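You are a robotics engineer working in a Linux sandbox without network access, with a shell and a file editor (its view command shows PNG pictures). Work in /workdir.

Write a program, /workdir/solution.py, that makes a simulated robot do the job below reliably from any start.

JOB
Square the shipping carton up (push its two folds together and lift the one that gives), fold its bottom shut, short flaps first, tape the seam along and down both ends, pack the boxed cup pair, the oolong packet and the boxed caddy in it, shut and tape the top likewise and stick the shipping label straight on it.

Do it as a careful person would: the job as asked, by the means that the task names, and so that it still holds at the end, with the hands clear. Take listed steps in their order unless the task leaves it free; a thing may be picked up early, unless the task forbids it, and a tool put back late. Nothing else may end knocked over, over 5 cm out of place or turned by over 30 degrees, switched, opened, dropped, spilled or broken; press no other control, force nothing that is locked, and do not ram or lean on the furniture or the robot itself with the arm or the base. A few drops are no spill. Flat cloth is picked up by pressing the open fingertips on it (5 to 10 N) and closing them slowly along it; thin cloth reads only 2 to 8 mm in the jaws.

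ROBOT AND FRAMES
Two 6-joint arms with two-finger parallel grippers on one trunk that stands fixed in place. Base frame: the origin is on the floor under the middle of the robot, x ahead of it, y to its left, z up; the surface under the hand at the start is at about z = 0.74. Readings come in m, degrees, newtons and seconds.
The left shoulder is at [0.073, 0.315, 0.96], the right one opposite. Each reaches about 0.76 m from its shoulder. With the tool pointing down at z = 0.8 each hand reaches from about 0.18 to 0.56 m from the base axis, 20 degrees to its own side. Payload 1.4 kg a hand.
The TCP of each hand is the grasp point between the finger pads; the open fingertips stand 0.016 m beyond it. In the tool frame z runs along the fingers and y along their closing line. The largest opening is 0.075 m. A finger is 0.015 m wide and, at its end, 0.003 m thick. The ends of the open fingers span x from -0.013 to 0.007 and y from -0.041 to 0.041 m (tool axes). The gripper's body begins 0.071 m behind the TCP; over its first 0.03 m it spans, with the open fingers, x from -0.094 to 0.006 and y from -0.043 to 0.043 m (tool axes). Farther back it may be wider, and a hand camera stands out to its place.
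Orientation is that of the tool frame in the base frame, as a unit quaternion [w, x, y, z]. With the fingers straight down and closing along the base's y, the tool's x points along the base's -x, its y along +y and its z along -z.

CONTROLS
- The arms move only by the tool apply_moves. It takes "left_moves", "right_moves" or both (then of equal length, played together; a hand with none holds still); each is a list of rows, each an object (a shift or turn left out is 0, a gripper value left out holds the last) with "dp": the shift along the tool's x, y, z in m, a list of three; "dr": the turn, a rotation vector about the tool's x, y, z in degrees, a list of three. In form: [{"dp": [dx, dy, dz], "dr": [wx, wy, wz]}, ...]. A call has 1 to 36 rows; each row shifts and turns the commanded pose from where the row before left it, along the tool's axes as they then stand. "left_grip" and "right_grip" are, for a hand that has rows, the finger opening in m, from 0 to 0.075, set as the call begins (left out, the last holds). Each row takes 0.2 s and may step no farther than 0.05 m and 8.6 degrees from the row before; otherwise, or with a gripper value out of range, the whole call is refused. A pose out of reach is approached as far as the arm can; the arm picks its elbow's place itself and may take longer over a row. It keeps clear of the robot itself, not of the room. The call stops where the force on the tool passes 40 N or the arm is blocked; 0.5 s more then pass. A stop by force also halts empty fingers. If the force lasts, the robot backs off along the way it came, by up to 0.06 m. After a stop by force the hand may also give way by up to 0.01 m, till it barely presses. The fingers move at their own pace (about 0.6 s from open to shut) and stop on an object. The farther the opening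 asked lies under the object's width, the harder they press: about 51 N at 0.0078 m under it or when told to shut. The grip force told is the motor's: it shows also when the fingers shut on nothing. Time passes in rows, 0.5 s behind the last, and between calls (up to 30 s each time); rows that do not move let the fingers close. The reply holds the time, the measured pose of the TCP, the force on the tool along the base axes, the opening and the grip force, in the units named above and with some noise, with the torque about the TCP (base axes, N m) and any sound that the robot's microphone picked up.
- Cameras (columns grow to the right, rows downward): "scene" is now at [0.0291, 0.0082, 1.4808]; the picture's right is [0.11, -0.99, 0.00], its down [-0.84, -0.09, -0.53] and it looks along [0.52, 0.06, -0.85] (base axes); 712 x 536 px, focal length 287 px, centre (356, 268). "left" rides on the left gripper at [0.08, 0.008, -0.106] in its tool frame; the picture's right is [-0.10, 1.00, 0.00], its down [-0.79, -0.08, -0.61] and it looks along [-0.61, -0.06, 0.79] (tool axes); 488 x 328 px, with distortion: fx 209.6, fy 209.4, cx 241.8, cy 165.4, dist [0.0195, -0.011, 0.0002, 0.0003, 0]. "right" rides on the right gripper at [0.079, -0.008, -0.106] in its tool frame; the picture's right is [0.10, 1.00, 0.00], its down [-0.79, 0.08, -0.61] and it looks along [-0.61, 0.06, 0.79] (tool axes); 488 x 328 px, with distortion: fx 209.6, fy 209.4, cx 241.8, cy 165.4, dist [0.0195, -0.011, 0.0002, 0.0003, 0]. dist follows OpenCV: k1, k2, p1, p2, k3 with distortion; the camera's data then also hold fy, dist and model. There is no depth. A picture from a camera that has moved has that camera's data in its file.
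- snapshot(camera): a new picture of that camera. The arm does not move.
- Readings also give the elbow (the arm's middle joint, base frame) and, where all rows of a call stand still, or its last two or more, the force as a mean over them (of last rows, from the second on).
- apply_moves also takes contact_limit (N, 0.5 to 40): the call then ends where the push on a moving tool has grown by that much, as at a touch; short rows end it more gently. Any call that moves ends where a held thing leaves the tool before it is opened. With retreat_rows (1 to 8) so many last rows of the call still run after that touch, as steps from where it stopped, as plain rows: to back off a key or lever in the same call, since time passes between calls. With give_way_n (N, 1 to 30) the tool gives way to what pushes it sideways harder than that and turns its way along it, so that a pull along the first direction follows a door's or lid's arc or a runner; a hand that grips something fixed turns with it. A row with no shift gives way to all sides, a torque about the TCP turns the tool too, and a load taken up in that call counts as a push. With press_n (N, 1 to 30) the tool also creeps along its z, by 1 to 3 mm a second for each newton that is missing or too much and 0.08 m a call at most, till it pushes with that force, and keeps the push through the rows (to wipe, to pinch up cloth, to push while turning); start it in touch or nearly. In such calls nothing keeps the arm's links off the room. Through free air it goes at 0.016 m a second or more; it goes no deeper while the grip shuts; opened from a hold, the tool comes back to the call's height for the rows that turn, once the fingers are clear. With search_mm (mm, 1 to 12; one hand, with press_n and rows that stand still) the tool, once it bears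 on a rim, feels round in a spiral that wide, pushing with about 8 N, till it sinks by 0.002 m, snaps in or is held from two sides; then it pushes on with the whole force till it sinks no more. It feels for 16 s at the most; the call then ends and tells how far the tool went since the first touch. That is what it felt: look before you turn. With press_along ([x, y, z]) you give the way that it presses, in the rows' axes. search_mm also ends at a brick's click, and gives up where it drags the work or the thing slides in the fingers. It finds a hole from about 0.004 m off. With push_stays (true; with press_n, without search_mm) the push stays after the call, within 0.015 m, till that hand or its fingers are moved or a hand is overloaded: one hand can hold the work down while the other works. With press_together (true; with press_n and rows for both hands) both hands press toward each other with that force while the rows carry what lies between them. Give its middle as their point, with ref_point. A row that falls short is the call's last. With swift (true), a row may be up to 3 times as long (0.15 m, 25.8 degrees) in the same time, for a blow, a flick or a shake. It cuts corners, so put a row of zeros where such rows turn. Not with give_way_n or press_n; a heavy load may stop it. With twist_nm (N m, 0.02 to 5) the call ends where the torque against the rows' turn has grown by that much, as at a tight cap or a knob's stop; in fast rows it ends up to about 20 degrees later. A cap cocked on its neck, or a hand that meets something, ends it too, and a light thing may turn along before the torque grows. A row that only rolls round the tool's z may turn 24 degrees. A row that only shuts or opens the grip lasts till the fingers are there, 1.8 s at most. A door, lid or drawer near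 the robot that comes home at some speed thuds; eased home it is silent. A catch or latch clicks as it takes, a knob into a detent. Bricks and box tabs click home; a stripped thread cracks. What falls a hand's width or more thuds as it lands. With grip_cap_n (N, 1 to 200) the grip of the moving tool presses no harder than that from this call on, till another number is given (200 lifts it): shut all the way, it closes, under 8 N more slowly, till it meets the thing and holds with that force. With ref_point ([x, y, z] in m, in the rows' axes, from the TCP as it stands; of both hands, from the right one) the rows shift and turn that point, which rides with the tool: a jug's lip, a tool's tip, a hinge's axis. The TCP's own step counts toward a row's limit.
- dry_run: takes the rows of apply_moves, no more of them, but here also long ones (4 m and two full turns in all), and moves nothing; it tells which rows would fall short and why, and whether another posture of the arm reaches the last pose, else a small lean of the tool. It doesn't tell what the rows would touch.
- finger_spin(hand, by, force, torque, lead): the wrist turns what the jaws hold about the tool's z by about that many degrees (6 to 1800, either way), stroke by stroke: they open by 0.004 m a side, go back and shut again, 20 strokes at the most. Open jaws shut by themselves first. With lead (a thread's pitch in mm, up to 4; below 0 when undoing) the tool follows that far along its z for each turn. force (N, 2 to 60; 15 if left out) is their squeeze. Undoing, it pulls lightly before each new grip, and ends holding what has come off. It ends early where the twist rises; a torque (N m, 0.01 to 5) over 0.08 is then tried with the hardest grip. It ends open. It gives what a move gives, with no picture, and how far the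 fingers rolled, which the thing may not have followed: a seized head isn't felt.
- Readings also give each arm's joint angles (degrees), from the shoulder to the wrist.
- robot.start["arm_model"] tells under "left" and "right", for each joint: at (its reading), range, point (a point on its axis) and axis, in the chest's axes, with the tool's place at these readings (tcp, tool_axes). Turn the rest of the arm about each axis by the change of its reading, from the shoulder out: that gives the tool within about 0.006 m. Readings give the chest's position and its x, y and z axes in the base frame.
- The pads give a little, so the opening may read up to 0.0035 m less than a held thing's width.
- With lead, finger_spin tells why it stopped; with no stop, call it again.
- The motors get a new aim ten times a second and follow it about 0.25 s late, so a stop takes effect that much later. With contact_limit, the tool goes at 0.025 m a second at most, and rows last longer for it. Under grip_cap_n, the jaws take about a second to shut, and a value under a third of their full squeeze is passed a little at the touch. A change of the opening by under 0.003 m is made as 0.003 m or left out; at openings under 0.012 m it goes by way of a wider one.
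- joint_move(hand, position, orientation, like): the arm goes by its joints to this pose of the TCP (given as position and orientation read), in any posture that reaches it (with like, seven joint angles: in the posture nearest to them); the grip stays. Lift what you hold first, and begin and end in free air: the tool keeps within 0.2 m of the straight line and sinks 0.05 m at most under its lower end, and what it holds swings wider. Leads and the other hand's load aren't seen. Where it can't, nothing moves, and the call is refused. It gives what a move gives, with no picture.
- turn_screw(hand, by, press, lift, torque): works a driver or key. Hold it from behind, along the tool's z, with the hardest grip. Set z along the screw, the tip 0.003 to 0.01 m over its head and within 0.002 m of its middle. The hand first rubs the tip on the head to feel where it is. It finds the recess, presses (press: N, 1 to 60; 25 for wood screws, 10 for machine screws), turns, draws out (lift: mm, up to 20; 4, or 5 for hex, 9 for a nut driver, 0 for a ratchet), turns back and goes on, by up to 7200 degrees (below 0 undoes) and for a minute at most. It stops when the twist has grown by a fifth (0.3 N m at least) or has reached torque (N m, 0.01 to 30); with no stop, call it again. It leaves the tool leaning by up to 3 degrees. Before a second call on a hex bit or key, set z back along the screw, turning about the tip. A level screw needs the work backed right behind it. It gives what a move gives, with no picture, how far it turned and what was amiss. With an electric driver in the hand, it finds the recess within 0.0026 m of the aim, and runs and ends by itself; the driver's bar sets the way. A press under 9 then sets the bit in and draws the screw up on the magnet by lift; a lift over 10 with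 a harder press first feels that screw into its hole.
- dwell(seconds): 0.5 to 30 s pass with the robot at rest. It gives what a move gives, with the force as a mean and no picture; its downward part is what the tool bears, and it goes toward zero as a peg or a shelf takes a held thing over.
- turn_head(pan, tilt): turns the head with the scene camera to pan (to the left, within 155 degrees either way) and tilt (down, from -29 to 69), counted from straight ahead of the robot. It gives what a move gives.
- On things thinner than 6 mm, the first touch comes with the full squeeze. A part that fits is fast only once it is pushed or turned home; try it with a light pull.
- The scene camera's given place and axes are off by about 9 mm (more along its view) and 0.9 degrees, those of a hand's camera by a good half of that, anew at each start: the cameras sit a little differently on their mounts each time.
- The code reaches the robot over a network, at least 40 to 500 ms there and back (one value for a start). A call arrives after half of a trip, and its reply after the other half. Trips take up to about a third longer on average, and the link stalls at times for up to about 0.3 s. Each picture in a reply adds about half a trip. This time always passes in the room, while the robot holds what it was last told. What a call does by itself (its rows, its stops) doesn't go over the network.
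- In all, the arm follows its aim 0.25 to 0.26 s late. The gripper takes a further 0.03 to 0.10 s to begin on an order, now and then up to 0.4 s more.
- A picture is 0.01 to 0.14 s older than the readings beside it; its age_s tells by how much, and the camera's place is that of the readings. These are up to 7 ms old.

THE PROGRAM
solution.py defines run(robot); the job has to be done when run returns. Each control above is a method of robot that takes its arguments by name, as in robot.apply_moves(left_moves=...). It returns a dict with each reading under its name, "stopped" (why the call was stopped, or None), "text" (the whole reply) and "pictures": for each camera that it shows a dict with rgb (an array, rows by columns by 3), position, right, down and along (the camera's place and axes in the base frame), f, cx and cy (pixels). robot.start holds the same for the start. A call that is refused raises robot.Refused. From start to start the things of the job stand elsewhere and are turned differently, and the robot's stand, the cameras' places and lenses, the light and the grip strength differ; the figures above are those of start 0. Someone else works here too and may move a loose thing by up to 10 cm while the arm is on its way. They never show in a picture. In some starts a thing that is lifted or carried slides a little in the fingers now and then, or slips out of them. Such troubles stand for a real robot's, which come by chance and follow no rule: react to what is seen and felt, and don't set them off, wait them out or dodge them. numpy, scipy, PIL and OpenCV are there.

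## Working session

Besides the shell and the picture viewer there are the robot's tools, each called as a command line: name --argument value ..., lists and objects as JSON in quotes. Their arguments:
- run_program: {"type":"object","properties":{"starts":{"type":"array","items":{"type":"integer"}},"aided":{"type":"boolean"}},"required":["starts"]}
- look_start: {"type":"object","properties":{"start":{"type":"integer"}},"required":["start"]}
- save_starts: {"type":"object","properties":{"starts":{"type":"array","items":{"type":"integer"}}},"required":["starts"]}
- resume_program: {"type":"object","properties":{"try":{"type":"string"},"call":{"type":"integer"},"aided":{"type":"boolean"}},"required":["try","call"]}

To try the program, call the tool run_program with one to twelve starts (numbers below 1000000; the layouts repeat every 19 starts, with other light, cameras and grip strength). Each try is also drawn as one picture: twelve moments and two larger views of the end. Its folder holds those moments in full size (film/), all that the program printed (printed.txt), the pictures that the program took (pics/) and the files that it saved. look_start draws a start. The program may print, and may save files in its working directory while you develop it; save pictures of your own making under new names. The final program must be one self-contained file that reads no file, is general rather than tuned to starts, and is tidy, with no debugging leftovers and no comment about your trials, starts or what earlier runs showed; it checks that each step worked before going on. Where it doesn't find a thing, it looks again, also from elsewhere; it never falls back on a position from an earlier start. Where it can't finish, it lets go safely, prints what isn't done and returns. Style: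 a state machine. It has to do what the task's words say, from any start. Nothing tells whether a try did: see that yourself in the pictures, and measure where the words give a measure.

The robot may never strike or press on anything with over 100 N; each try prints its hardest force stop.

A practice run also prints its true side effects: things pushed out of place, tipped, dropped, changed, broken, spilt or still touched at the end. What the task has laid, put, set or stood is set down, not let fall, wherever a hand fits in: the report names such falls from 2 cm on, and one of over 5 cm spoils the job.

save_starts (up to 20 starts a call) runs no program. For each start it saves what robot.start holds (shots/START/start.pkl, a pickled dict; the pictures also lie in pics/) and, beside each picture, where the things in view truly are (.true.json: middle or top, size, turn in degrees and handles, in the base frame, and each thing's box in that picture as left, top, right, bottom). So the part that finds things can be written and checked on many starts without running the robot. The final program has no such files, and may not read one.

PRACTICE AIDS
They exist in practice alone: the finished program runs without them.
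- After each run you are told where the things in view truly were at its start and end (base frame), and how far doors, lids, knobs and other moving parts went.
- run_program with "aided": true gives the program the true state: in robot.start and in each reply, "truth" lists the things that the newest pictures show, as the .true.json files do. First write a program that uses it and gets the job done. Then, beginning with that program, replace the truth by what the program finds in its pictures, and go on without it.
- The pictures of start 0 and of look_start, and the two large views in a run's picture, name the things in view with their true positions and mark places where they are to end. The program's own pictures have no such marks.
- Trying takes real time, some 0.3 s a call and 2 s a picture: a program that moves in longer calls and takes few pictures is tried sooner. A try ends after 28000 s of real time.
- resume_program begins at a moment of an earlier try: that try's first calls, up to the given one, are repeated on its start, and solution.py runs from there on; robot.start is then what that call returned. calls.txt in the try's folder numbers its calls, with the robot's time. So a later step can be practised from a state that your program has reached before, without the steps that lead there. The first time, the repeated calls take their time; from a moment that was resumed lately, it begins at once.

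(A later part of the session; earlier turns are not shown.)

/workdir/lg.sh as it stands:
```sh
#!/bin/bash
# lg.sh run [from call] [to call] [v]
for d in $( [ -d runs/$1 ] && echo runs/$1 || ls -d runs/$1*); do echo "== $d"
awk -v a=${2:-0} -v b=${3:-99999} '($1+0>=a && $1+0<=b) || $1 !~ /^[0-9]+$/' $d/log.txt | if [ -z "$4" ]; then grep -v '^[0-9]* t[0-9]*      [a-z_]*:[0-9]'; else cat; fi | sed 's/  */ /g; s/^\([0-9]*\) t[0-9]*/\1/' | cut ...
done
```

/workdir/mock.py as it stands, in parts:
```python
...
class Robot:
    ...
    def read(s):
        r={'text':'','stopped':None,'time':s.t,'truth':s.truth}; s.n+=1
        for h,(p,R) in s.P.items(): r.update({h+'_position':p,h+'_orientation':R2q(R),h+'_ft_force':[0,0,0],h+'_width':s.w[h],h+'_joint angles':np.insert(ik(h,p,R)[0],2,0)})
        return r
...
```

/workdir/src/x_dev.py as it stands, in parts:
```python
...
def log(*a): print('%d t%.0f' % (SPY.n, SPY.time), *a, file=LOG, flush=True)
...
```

resume_program --try "085_start57" --call 137 --aided true

```text
start 57: the program crashed; ended at 495 s after 143 calls; force stops 0; side effects: none; picture: runs/086_start57/film.png
truly, at the start (base frame, m): shipping carton middle [0.422, 0.078, 0.742], turned -93.0 degrees; boxed cup pair middle [0.329, 0.247, 0.759], turned 157.0 degrees; shipping carton inside top [0.38, 0.08, 0.813], turned -93.0 degrees; oolong packet middle [0.51, 0.299, 0.757], turned -54.0 degrees; boxed caddy middle [0.57, 0.409, 0.76], turned 164.0 degrees; shipping label middle [0.629, -0.315, 0.815], turned -88.0 degrees; shipping carton back bottom flap middle [0.331, -0.058, 0.751], turned to 0.0 degrees (shut 90.0, open 0.0); shipping carton back wall middle [0.415, -0.062, 0.751], turned to 178.0 degrees (shut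 90.0, open 0.0); shipping carton left bottom flap middle [0.343, 0.112, 0.748], turned to 0.0 degrees (shut 90.0, open 0.0); shipping carton front bottom flap middle [0.338, 0.082, 0.742], turned to 0.0 degrees (shut 90.0, open 0.0); shipping carton left wall middle [0.423, 0.108, 0.748], turned to 2.0 degrees (shut 90.0, open 0.0); shipping carton back top flap middle [0.499, -0.066, 0.751], turned to 0.0 degrees (shut 90.0, open 0.0); shipping carton left top flap middle [0.503, 0.104, 0.748], turned to 0.0 degrees (shut 90.0, open 0.0); shipping carton front top flap middle [0.505, 0.074, 0.742], turned to 0.0 degrees (shut 90.0, open 0.0); red tape gun middle [0.426, -0.277, 0.769], turned 4.0 degrees; millstone lid middle [0.345, 0.51, 0.752], turned 90.0 degrees
truly, at the end (base frame, m): shipping carton middle [0.406, 0.155, 0.742], turned -80.0 degrees; boxed cup pair middle [0.476, 0.441, 0.759], turned 150.0 degrees; shipping carton inside top [0.364, 0.148, 0.813], turned -80.0 degrees; oolong packet middle [0.296, 0.338, 0.757], turned -89.0 degrees; boxed caddy middle [0.57, 0.409, 0.76], turned 164.0 degrees; shipping label middle [0.629, -0.315, 0.815], turned -88.0 degrees; shipping carton left top flap middle [0.48, 0.198, 0.748], turned to 0.0 degrees (shut 90.0, open 0.0); shipping carton front top flap middle [0.489, 0.169, 0.742], turned to 0.0 degrees (shut 90.0, open 0.0); shipping carton left wall middle [0.401, 0.185, 0.748], turned to 2.0 degrees (shut 90.0, open 0.0); millstone bowl middle [0.475, 0.524, 0.771], turned -30.0 degrees; shipping carton left bottom flap middle [0.322, 0.172, 0.748], turned to 0.0 degrees (shut 90.0, open 0.0); tasting cup middle [0.24, -0.5, 0.754], turned 90.0 degrees; carton leaflet middle [0.662, 0.078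, 0.886], turned -87.0 degrees; shipping carton front bottom flap middle [0.323, 0.141, 0.742], turned to 0.1 degrees (shut 90.0, open 0.0); shipping carton back top flap middle [0.512, 0.032, 0.751], turned to 0.0 degrees (shut 90.0, open 0.0); tasting cup middle [0.32, -0.5, 0.754], turned 90.0 degrees
truly, parts that move: shipping carton back bottom flap turns from 90 (shut) to 0 (open) degrees: 0 at the start, 0 to 0 on the way, 0 at the end; shipping carton back wall turns from 90 (shut) to 0 (open) degrees: 178 at the start, 178 to 178 on the way, 178 at the end; shipping carton left bottom flap turns from 90 (shut) to 0 (open) degrees: 0 at the start, 0 to 0 on the way, 0 at the end; shipping carton front bottom flap turns from 90 (shut) to 0 (open) degrees: 0 at the start, 0 to 0.1 on the way, 0.1 at the end; shipping carton left wall turns from 90 (shut) to 0 (open) degrees: 2 at the start, 2 to 2 on the way, 2 at the end; shipping carton back top flap turns from 90 (shut) to 0 (open) degrees: 0 at the start, 0 to 0 on the way, 0 at the end; shipping carton left top flap turns from 90 (shut) to 0 (open) degrees: 0 at the start, 0 to 0 on the way, 0 at the end; shipping carton front top flap turns from 90 (shut) to 0 (open) degrees: 0 at the start, 0 to 0 on the way, 0 at the end
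Traceback (most recent call last):
  File "solution.py", line 2795, in run
    JOB = Dev.__new__(Dev); JOB.__dict__, SPY.gauge = loads(base64.b64decode(SAVED)); JOB.setbacks.clear(); upgrade(JOB); G_.get('after_load', lambda s: 0)(JOB)
                                                                                                                          ~~~~~~~~~~~~~~~~~~~~~~~~~~~~~~~~~^^^^^
  File "solution.py", line 2827, in after_load
    raise Stop
<run_path>.Stop
```

```bash
cd /workdir && python3 - <<'E'
L=open('runs/086_start57/log.txt').read().split('\n')
for k,l in enumerate(L):
    if 'POSE' in l or 'BLOCK' in l or 'none' in l or (k+2<len(L) and (any('BLOCK' in x for x in L[k+1:k+4]) or 'POSE' in L[k+1]) and ' f ' in l): print(l[:170])
print(L[-3:])
E
```

```text
139 t296 POSE [297 420 759] 0 0 (0, 0, -1) [-23 31 123 28 90 -23]
162 t326   f 25 off [-13 -11 -33] 37 ang 2.7 [ 0.3  5.6  2.4 -5.8 -1.5 -0.3] F [-0 -1 29]
166 t334 POSE [442 290 757] 0 20 (0, 0, -1) [1 36 113 12 90 2]
189 t365   f 25 off [-86 -2 -49] 99 ang 17.3 [ 0.3  8.   3.9  5.4 -0.7  0.6] F [-2 1 31]
193 t373 POSE [567 340 752] 0 45 (0, 0, -1) [-6 47 105 -15 86 -4]
208 t393   f 17 off [-115 -11 -88] 145 ang 24.2 [-0.   8.2  3.3 12.8  0.  -0.4] F [-8 0 27]
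209 t394   f 18 off [-119 -12 -88] 148 ang 25.1 [-0.   8.4  3.2 13.6  0.1 -0.4] F [-7 -0 26]
210 t396   BLOCK at 19 stopped in row 3 (left hand): the arm was blocked (hand on something outside); the commanded pose is now the measured one
215 t404 POSE [567 340 752] 0 45 (-0.62, 0.0, -0.78) [-6 47 104 -15 86 -4]
221 t412   f 8 off [-80 -8 -66] 104 ang 17.3 [0.3 5.2 2.8 9.2 1.  0.7] F [-2 0 16]
222 t413   f 9 off [-89 -9 -70] 114 ang 19.3 [ 0.3  5.6  2.9 10.7  1.   0.7] F [-3 -1 18]
223 t415   BLOCK at 10 stopped in row 3 (left hand): the arm was blocked (hand on something outside); the commanded pose is now the measured one
228 t422 POSE [567 340 752] 0 45 (0, 0.62, -0.78) [-5 47 105 -16 86 -4]
248 t449   f 22 off [-118 58 -84] 156 ang 27.3 [-4.3  8.1  3.2 11.2 13.2 -3.6] F [-7 -12 27]
249 t450   f 23 off [-123 60 -84] 161 ang 28.3 [-4.5  8.2  3.4 11.7 13.9 -3.7] F [-7 -13 26]
250 t452   BLOCK at 24 stopped in row 3 (left hand): the arm was blocked (hand on something outside); the commanded pose is now the measured one
252 t456 none 0.4 0.2
255 t460 POSE [539 300 755] 0 30 (0, 0, -1) [-0 47 95 8 90 0]
['277 t490   f 24 off [-124 -1 -79] 147 ang 25.0 [ 0.2  9.7  4.6 10.7  0.2  0.6] F [-2 1 30]', '278 t491   f 25 off [-129 -1 -81] 152 ang 26.1 [ 0.2 10.   4.8 11.2  0.2  0.6] F [-2 -0 31]', '']
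```

```bash
cd /workdir && ./lg.sh 085_start66 520 560 v | cut -c1-200 | head -50; ./lg.sh 085_start63 | grep -nE "SETBACK|MISS|found|roll" | head -30 | cut -c1-220
```

```text
== runs/085_start66
520 pack_good:2548/pack l[406 79 828] e[2 -1 1] [0 -0 -0] F[-1 -0 0] w49
521 pack_good:2550/pack l[405 80 825] e[-0 -0 -3] [-0 0 -0] F[0 0 1] w61
522 pack_good:2551/pack l[403 79 963] e[-0 1 -1] [0 0 0] F[-3 3 -2] w61
523 overlap oolong packet 0.62 1.00
524 prepare:1981/pack l[210 399 981] e[1 -3 1] [1 -1 -0] F[2 0 1] w61
524 CHECK pack 3 prepare:1981/pack
525 look_round:1755/prepare 
526 see look_round:1758/prepare m0.97 n146 moved [-0 -1 0] carton at [391 39 790] -20 [89 90 90 87 87 0 3 1 1] | err [-2 -2 0] true [? ? ? ? ? 1 ? ? ?] tilt 90
526 READY packing [391 39 0] -20 ease 0.8
527 approach:1763/take l[460 343 840] e[2 -1 0] [0 -0 0] F[-3 0 0] w75
529 see approach:1765/take m0.96 n78 moved [1 -3 0] boxed caddy at [459 342 760] 90 | err [2 -1 0] yaw -0 tilt 0
530 approach:1768/take l[461 342 841] e[2 0 1] [0 -0 0] F[2 -0 0] w75
531 approach:1769/take l[456 343 836] e[-3 1 -4] [0 1 0] F[2 -0 -1] w75
532 take:1808/pack_good l[453 342 782] e[-6 0 -3] [0 1 0] F[0 0 1] w75
533 take:1810/pack_good l[459 341 784] e[0 -1 -1] [0 -0 -0] F[-3 0 1] w75
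534 take:1811/pack_good 
535 take:1815/pack_good l[456 341 812] e[-3 -0 -3] [0 1 -0] F[0 0 -2] w54
537 hold take:1816/pack_good m1.00 n57 w54 [0 -1 -2] [-0 1 0] boxed caddy at [455 342 787] 90 | err [1 -2 1] yaw -0 tilt 1
538 >> pack_good:2542/pack stopped in row 34 (left hand): the held thing left the tool; the commanded pose is now the measured one
538 SETBACK pack what the left hand held has slipped out
539 attempt:2113/back_off l[370 -22 979] e[-2 0 0] [0 0 0] F[-1 1 -2] w0
540 attempt:2113/back_off l[390 -32 1042] e[16 -14 4] [-3 -5 -0] F[-4 2 -4] w0
541 attempt:2113/back_off r[204 -403 990] e[-1 0 2] [0 -0 -0] F[1 -0 -0] w0
542 attempt:2113/back_off r[202 -401 1044] e[0 0 -4] [1 1 0] F[-1 -0 -2] w0
545 fallen_in:2558/pack l[208 401 981] e[-1 -1 2] [0 -0 -0] F[1 -0 1] w0 r[208 -403 981] e[0 0 1] [-0 -0 -0] F[1 -1 1] w0
546 see fallen_in:2559/pack m0.98 n131 moved [0 0 0] carton at [391 40 790] -20 [89 90 90 87 87 1 3 1 1] | err [-2 -0 0] true [? ? ? ? ? 1 ? ? ?] tilt 90
547 fallen_in:2560/pack l[366 -18 970] e[-4 1 -0] [0 1 -0] F[-3 2 -1] w75
549 prepare:1981/fold_flaps l[208 402 981] e[-1 -1 1] [1 -0 0] F[2 1 1] w75
549 CHECK fold_top 3 prepare:1981/fold_flaps
550 look_round:1755/prepare 
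551 see look_round:1758/prepare m0.98 n143 moved [-0 -0 0] carton at [391 40 790] -20 [89 90 90 87 87 0 4 1 1] | err [-2 -1 0] true [? ? ? ? ? 1 ? ? ?] tilt 90
551 slide to [420 55 0] 8
552 approach:1763/slide l[428 168 839] e[0 -1 -2] [0 -0 -0] F[-2 -1 1] w0 r[340 -87 840] e[-0 -2 -2] [-0 0 -1] F[-0 -0 1] w0
555 see approach:1765/slide m0.90 n334 moved [2 2 0] carton at [392 41 790] -19 [90 90 90 87 87 5 8 2 1] | err [-0 0 0] yaw 0.4 true [90 90 90 90 90 1 -0 1 1] tilt 90
556 approach:1768/slide l[429 169 839] e[-0 -1 -1] [0 -0 -0] F[-2 -1 0] w0 r[342 -85 840] e[-1 -2 -2] [-0 0 0] F[-2 -2 -0] w0
557 approach:1769/slide l[428 172 839] e[-2 1 -1] [0 0 0] F[-2 0 -0] w0 r[340 -83 840] e[-2 -1 -2] [-0 0 0] F[-3 -2 -1] w0
558 close_in:1936/slide l[425 159 820] e[-1 0 -0] [-0 1 0] F[0 -0 1] w0 r[343 -73 819] e[-3 -2 -3] [-0 1 -0] F[-2 -2 -0] w0
559 close_in:1936/slide l[421 153 818] e[-1 2 -2] [0 1 1] F[4 0 -2] w0 r[347 -64 820] e[-2 -0 -2] [-0 0 -0] F[-2 -1 0] w0
560 slide:1964/prepare l[420 149 819] e[-3 -2 -1] [-0 1 0] F[4 3 -1] w0 r[349 -62 822] e[0 2 -0] [0 -0 -0] F[-2 -6 0] w0
35:175 CHECK fold_bottom 0 prepare:1981/roll
49:235 CHECK fold_bottom 0 prepare:1981/roll
52:241 see approach:1765/roll m0.94 n424 moved [1 0 -0] carton at [374 67 813] 0 [86 -0 -0 -0 1 2 -0 1 -0] | err [0 0 -0] yaw 0.1 true [86 -0 0 0 0 1 -0 0 0] tilt 0
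53:258 see roll:2052/fold_bottom m0.51 n436 moved [-2 9 0] carton at [358 64 860] -2 [90 -0 6 -9 -1 4 -4 -3 -2] | err [-43 2 47] yaw -0.3 true [86 -0 0 -0 0 1 -0 1 0] tilt 180
57:265 MISS approach:1765/fold_flaps m0.38 n312 moved [0 0 0] carton at [357 64 860] -2 [90 -0 6 -10 -1 3 -4 -3 -1] | err [-44 2 47] yaw 0.0 true [86 -0 0 ? 0 1 -0 1 0] tilt 180
58:265 SETBACK fold_bottom the carton is not where it was
60:272 found carton at [360 62 860] -1 [89 45 45 -6 -0 2 -3 -3 -4] | err [-77 1 11] true [86 ? ? ? ? 1 ? ? ?] tilt 180
62:276 MISS approach:1765/fold_flaps m0.40 n345 moved [0 0 0] carton at [360 62 860] -1 [89 45 45 -6 -0 2 -3 -3 -4] | err [-41 1 47] yaw 0.6 true [86 -0 0 ? 0 1 -0 1 0] tilt 180
63:276 SETBACK fold_bottom the carton is not where it was
65:283 found carton at [361 62 860] -1 [89 45 45 -6 -0 1 -3 -3 -5] | err [-76 1 11] true [86 ? ? ? ? 1 ? ? ?] tilt 180
67:287 MISS approach:1765/fold_flaps m0.40 n339 moved [0 0 0] carton at [361 62 860] -1 [89 45 45 -6 -0 1 -3 -3 -5] | err [-40 1 47] yaw 0.6 true [86 -0 0 ? 0 1 -0 1 0] tilt 180
68:287 SETBACK fold_bottom the carton is not where it was
70:294 found carton at [362 62 860] -1 [89 45 45 -5 -0 -0 -3 -3 -5] | err [-75 0 11] true [86 ? ? ? ? 1 ? ? ?] tilt 180
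72:298 MISS approach:1765/fold_flaps m0.40 n342 moved [0 0 0] carton at [362 62 860] -1 [89 45 45 -5 -0 -0 -3 -3 -5] | err [-39 1 47] yaw 0.6 true [86 -0 0 ? 0 1 -0 1 0] tilt 180
73:298 SETBACK fold_bottom the carton is not where it was
75:305 found carton at [362 62 860] -1 [89 45 45 -5 -0 -1 -3 -3 -6] | err [-75 0 11] true [86 ? ? ? ? 1 ? ? ?] tilt 180
77:309 MISS approach:1765/fold_flaps m0.40 n329 moved [0 0 0] carton at [362 62 860] -1 [89 45 45 -5 -0 -1 -3 -3 -6] | err [-39 1 47] yaw 0.6 true [86 -0 0 ? 0 1 -0 1 0] tilt 180
78:309 SETBACK fold_bottom the carton is not where it was
80:316 found carton at [362 62 860] -1 [88 45 45 -4 -0 -1 -3 -3 -6] | err [-75 0 11] true [86 ? ? ? ? 1 ? ? ?] tilt 180
82:320 MISS approach:1765/fold_flaps m0.39 n328 moved [0 0 0] carton at [362 62 860] -1 [88 45 45 -4 -0 -1 -3 -3 -6] | err [-38 1 47] yaw 0.8 true [86 -0 0 ? 0 1 -0 1 0] tilt 180
83:320 SETBACK fold_bottom the carton is not where it was
85:327 found carton at [363 62 860] -1 [89 45 45 -4 -0 -1 -4 -3 -6] | err [-74 0 11] true [86 ? ? ? ? 1 ? ? ?] tilt 180
87:331 MISS approach:1765/fold_flaps m0.39 n328 moved [0 0 0] carton at [363 62 860] -1 [89 45 45 -4 -0 -1 -4 -3 -6] | err [-38 1 47] yaw 0.5 true [86 -0 0 ? 0 1 -0 1 0] tilt 180
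88:331 SETBACK fold_bottom the carton is not where it was
90:338 found carton at [363 62 860] -1 [89 45 45 -4 -0 -2 -4 -3 -6] | err [-74 0 11] true [86 ? ? ? ? 1 ? ? ?] tilt 180
92:342 MISS approach:1765/fold_flaps m0.40 n326 moved [0 0 0] carton at [363 62 860] -1 [89 45 45 -4 -0 -2 -4 -3 -6] | err [-38 1 47] yaw 0.5 true [86 -0 0 ? 0 1 -0 1 0] tilt 180
93:342 SETBACK fold_bottom the carton is not where it was
95:349 found carton at [363 62 860] -1 [89 45 45 -4 -0 -2 -4 -3 -6] | err [-74 0 11] true [86 ? ? ? ? 1 ? ? ?] tilt 180
97:353 MISS approach:1765/fold_flaps m0.39 n333 moved [0 0 0] carton at [363 62 860] -1 [89 45 45 -4 -0 -2 -4 -3 -6] | err [-38 1 47] yaw 0.5 true [86 -0 0 ? 0 1 -0 1 0] tilt 180
98:353 SETBACK fold_bottom the carton is not where it was
```

```bash
cd /workdir && ./lg.sh 085_start63 236 260 v | cut -c1-200; grep -h -A9 "see approach:[0-9]*/roll" runs/085_start57/log.txt | head -14 | sed 's/  */ /g' | cut -c1-200; grep -h "see roll" runs/08[45]*/log.txt | awk '{print $4,$5}' | sed 's/roll:[0-9]*\///' | sort | uniq -c | tr '\n' ';'
```

```text
== runs/085_start63
236 look_round:1755/prepare 
237 see look_round:1758/prepare m0.98 n129 moved [-1 -3 -0] carton at [374 67 813] 0 [86 0 0 -3 3 2 -1 -0 -2] | err [-0 -0 -0] true [86 -0 ? ? ? ? ? ? ?] tilt 0
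237 READY lambda [374 67 0] 0 ease 1.1
238 approach:1763/roll l[368 209 814] e[-2 2 -5] [1 0 -0] F[-0 1 2] w0 r[369 -76 813] e[-2 -2 -5] [-1 1 -0] F[1 -0 1] w0
241 see approach:1765/roll m0.94 n424 moved [1 0 -0] carton at [374 67 813] 0 [86 -0 -0 -0 1 2 -0 1 -0] | err [0 0 -0] yaw 0.1 true [86 -0 0 0 0 1 -0 0 0] tilt 0
242 approach:1768/roll l[370 209 815] e[1 1 -3] [0 0 -0] F[-1 -1 1] w0 r[373 -75 815] e[1 -1 -3] [-1 -0 -0] F[-2 0 1] w0
243 approach:1769/roll l[369 207 816] e[-1 -0 -2] [0 0 0] F[2 1 -2] w0 r[371 -73 818] e[-0 1 -1] [0 -0 0] F[-1 -0 -2] w0
244 close_in:1936/roll l[368 193 815] e[-2 -1 0] [-1 0 0] F[1 1 -2] w0 r[371 -60 821] e[-1 0 -1] [0 0 0] F[-0 -1 -0] w0
245 close_in:1938/roll l[371 194 817] e[1 0 2] [-0 -0 0] F[-1 -1 -2] w0 r[369 -60 820] e[-2 -1 -2] [-0 1 -0] F[-1 -0 -1] w0
246 close_in:1936/roll l[369 188 813] e[-1 3 -2] [0 0 0] F[2 2 -0] w0 r[369 -55 818] e[-2 -3 -4] [-0 1 -0] F[-1 -2 1] w0
247 roll:2040/fold_bottom l[369 187 814] e[-1 2 -1] [0 0 0] F[0 5 -2] w0 r[370 -54 819] e[-1 -2 -3] [-0 1 -0] F[-2 -6 2] w0
248 roll:2043/fold_bottom l[355 174 855] e[-1 0 -1] [0 0 0] F[2 7 -1] w0 r[355 -66 852] e[-1 -2 -5] [-0 0 -0] F[2 -5 -2] w0
249 roll:2043/fold_bottom l[355 174 892] e[-1 1 -3] [1 0 -0] F[-2 3 -0] w0 r[354 -63 893] e[-1 0 -3] [-0 0 -0] F[-1 -2 -3] w0
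250 roll:2043/fold_bottom l[352 172 900] e[-2 0 -3] [1 0 -1] F[-3 3 -1] w0 r[352 -63 896] e[-2 -1 -7] [-1 1 0] F[-1 -3 1] w0
251 roll:2043/fold_bottom l[355 174 894] e[0 3 -0] [1 -0 0] F[0 6 2] w0 r[356 -64 893] e[1 -3 -1] [-0 0 -0] F[1 -6 2] w0
252 roll:2047/fold_bottom l[359 174 887] e[4 3 19] [-4 -1 1] F[-1 10 6] w0 r[360 -63 886] e[5 -2 18] [4 -1 1] F[0 -10 7] w0
253 roll:2048/fold_bottom l[358 175 875] e[3 4 7] [-2 0 1] F[1 1 2] w0 r[358 -65 874] e[3 -4 6] [2 0 -0] F[0 -1 1] w0
254 roll:2049/fold_bottom l[354 201 872] e[-0 -1 4] [-1 -0 -0] F[-1 -2 0] w0 r[355 -94 865] e[0 -3 -3] [-1 0 -0] F[-0 0 -2] w0
255 watch:1722/roll l[275 191 976] e[-2 -0 -0] [0 -0 -0] F[2 1 1] w0 r[274 -98 955] e[0 -0 1] [-0 -0 -0] F[2 1 1] w0
258 see roll:2052/fold_bottom m0.51 n436 moved [-2 9 0] carton at [358 64 860] -2 [90 -0 6 -9 -1 4 -4 -3 -2] | err [-43 2 47] yaw -0.3 true [86 -0 0 -0 0 1 -0 1 0] tilt 180
259 prepare:1981/fold_flaps l[202 404 977] e[0 0 -5] [-0 1 -0] F[-2 -1 -1] w0 r[203 -404 977] e[-0 -0 -5] [0 1 -0] F[-0 1 -2] w0
259 CHECK fold_bottom 1 prepare:1981/fold_flaps
260 look_round:1755/prepare 
244 t476 see approach:1765/roll m0.95 n366 moved [0 -0 0] carton at [401 178 813] 14 [88 0 1 -18 1 2 2 1 1] | err [0 -1 -0] yaw 0.3 true [88 -0 -0 0 0 1 -0 0 0] tilt 0
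245 t478 approach:1768/roll l[360 315 816] e[-5 1 -3] [0 0 0] F[2 2 -1] w0 r[427 41 815] e[-3 1 -3] [-1 1 0] F[-2 -1 1] w0
246 t479 approach:1769/roll l[365 314 819] e[0 0 1] [0 0 -0] F[-1 1 -1] w0 r[430 38 817] e[-0 -2 -2] [-0 1 -0] F[-3 -0 1] w0
247 t481 close_in:1936/roll l[368 299 816] e[-1 -1 1] [-0 1 -0] F[0 0 -2] w0 r[425 52 820] e[-2 -1 -2] [-0 1 -0] F[-2 -2 0] w0
248 t482 close_in:1938/roll l[367 299 816] e[-1 -1 1] [0 0 0] F[2 2 0] w0 r[431 56 826] e[4 2 4] [1 -0 -0] F[-3 -1 -0] w0
249 t483 close_in:1936/roll l[368 293 815] e[-2 1 0] [0 0 0] F[-0 2 -1] w0 r[430 60 826] e[4 -2 4] [0 0 -0] F[-2 -4 2] w0
250 t485 roll:2040/fold_bottom l[369 292 816] e[-1 -0 1] [-0 -0 0] F[-1 8 -1] w0 r[430 61 826] e[5 -1 4] [0 -0 -1] F[-1 -8 1] w0
251 t488 roll:2043/fold_bottom l[382 213 852] e[-3 -4 -0] [-1 0 -0] F[-1 6 1] w0 r[421 -20 849] e[2 -2 -4] [-1 0 -1] F[3 -3 -1] w0
252 t490 roll:2043/fold_bottom l[382 214 892] e[-2 -2 -1] [-0 0 -0] F[-3 2 -1] w0 r[416 -17 890] e[-1 0 -2] [-0 0 -0] F[-2 -5 -0] w0
253 t492 roll:2043/fold_bottom l[380 212 897] e[-3 -3 -4] [0 1 -0] F[-3 4 -1] w0 r[417 -17 901] e[2 -0 0] [-0 -1 -0] F[-1 -6 0] w0
--
441 t852 see approach:1765/roll m0.90 n420 moved [-2 -0 0] carton at [483 53 860] -0 [90 90 85 87 87 -0 0 2 1] | err [-1 -1 1] yaw -0.1 true [90 90 90 90 90 1 -0 1 0] tilt 90
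442 t854 approach:1768/roll l[476 194 860] e[-4 1 -5] [0 1 -0] F[-1 -1 -0] w0 r[476 -87 859] e[-2 1 -6] [-0 0 0] F[3 -0 -1] w0
443 t856 approach:1769/roll l[479 193 862] e[-1 -0 -3] [-0 0 0] F[1 2 -0] w0 r[478 -87 866] e[-1 1 1] [-0 -0 -0] F[-0 0 -2] w0
      1 fold_bottom m0.51;      1 fold_bottom m0.85;      1 fold_bottom m0.89;      1 fold_bottom m0.90;      2 fold_bottom m0.91;      3 fold_bottom m0.92;      7 fold_bottom m0.93;      2 fold_bottom m0.94;      3 fold_bottom m0.95;      1 fold_bottom m0.97;      1 pack m0.82;      1 pack m0.84;      5 pack m0.85;      5 pack m0.86;      3 pack m0.87;      6 pack m0.88;      3 pack m0.89;      3 pack m0.90;      2 pack m0.91;      4 pack m0.92;      5 pack m0.93;      2 pack m0.94;
```

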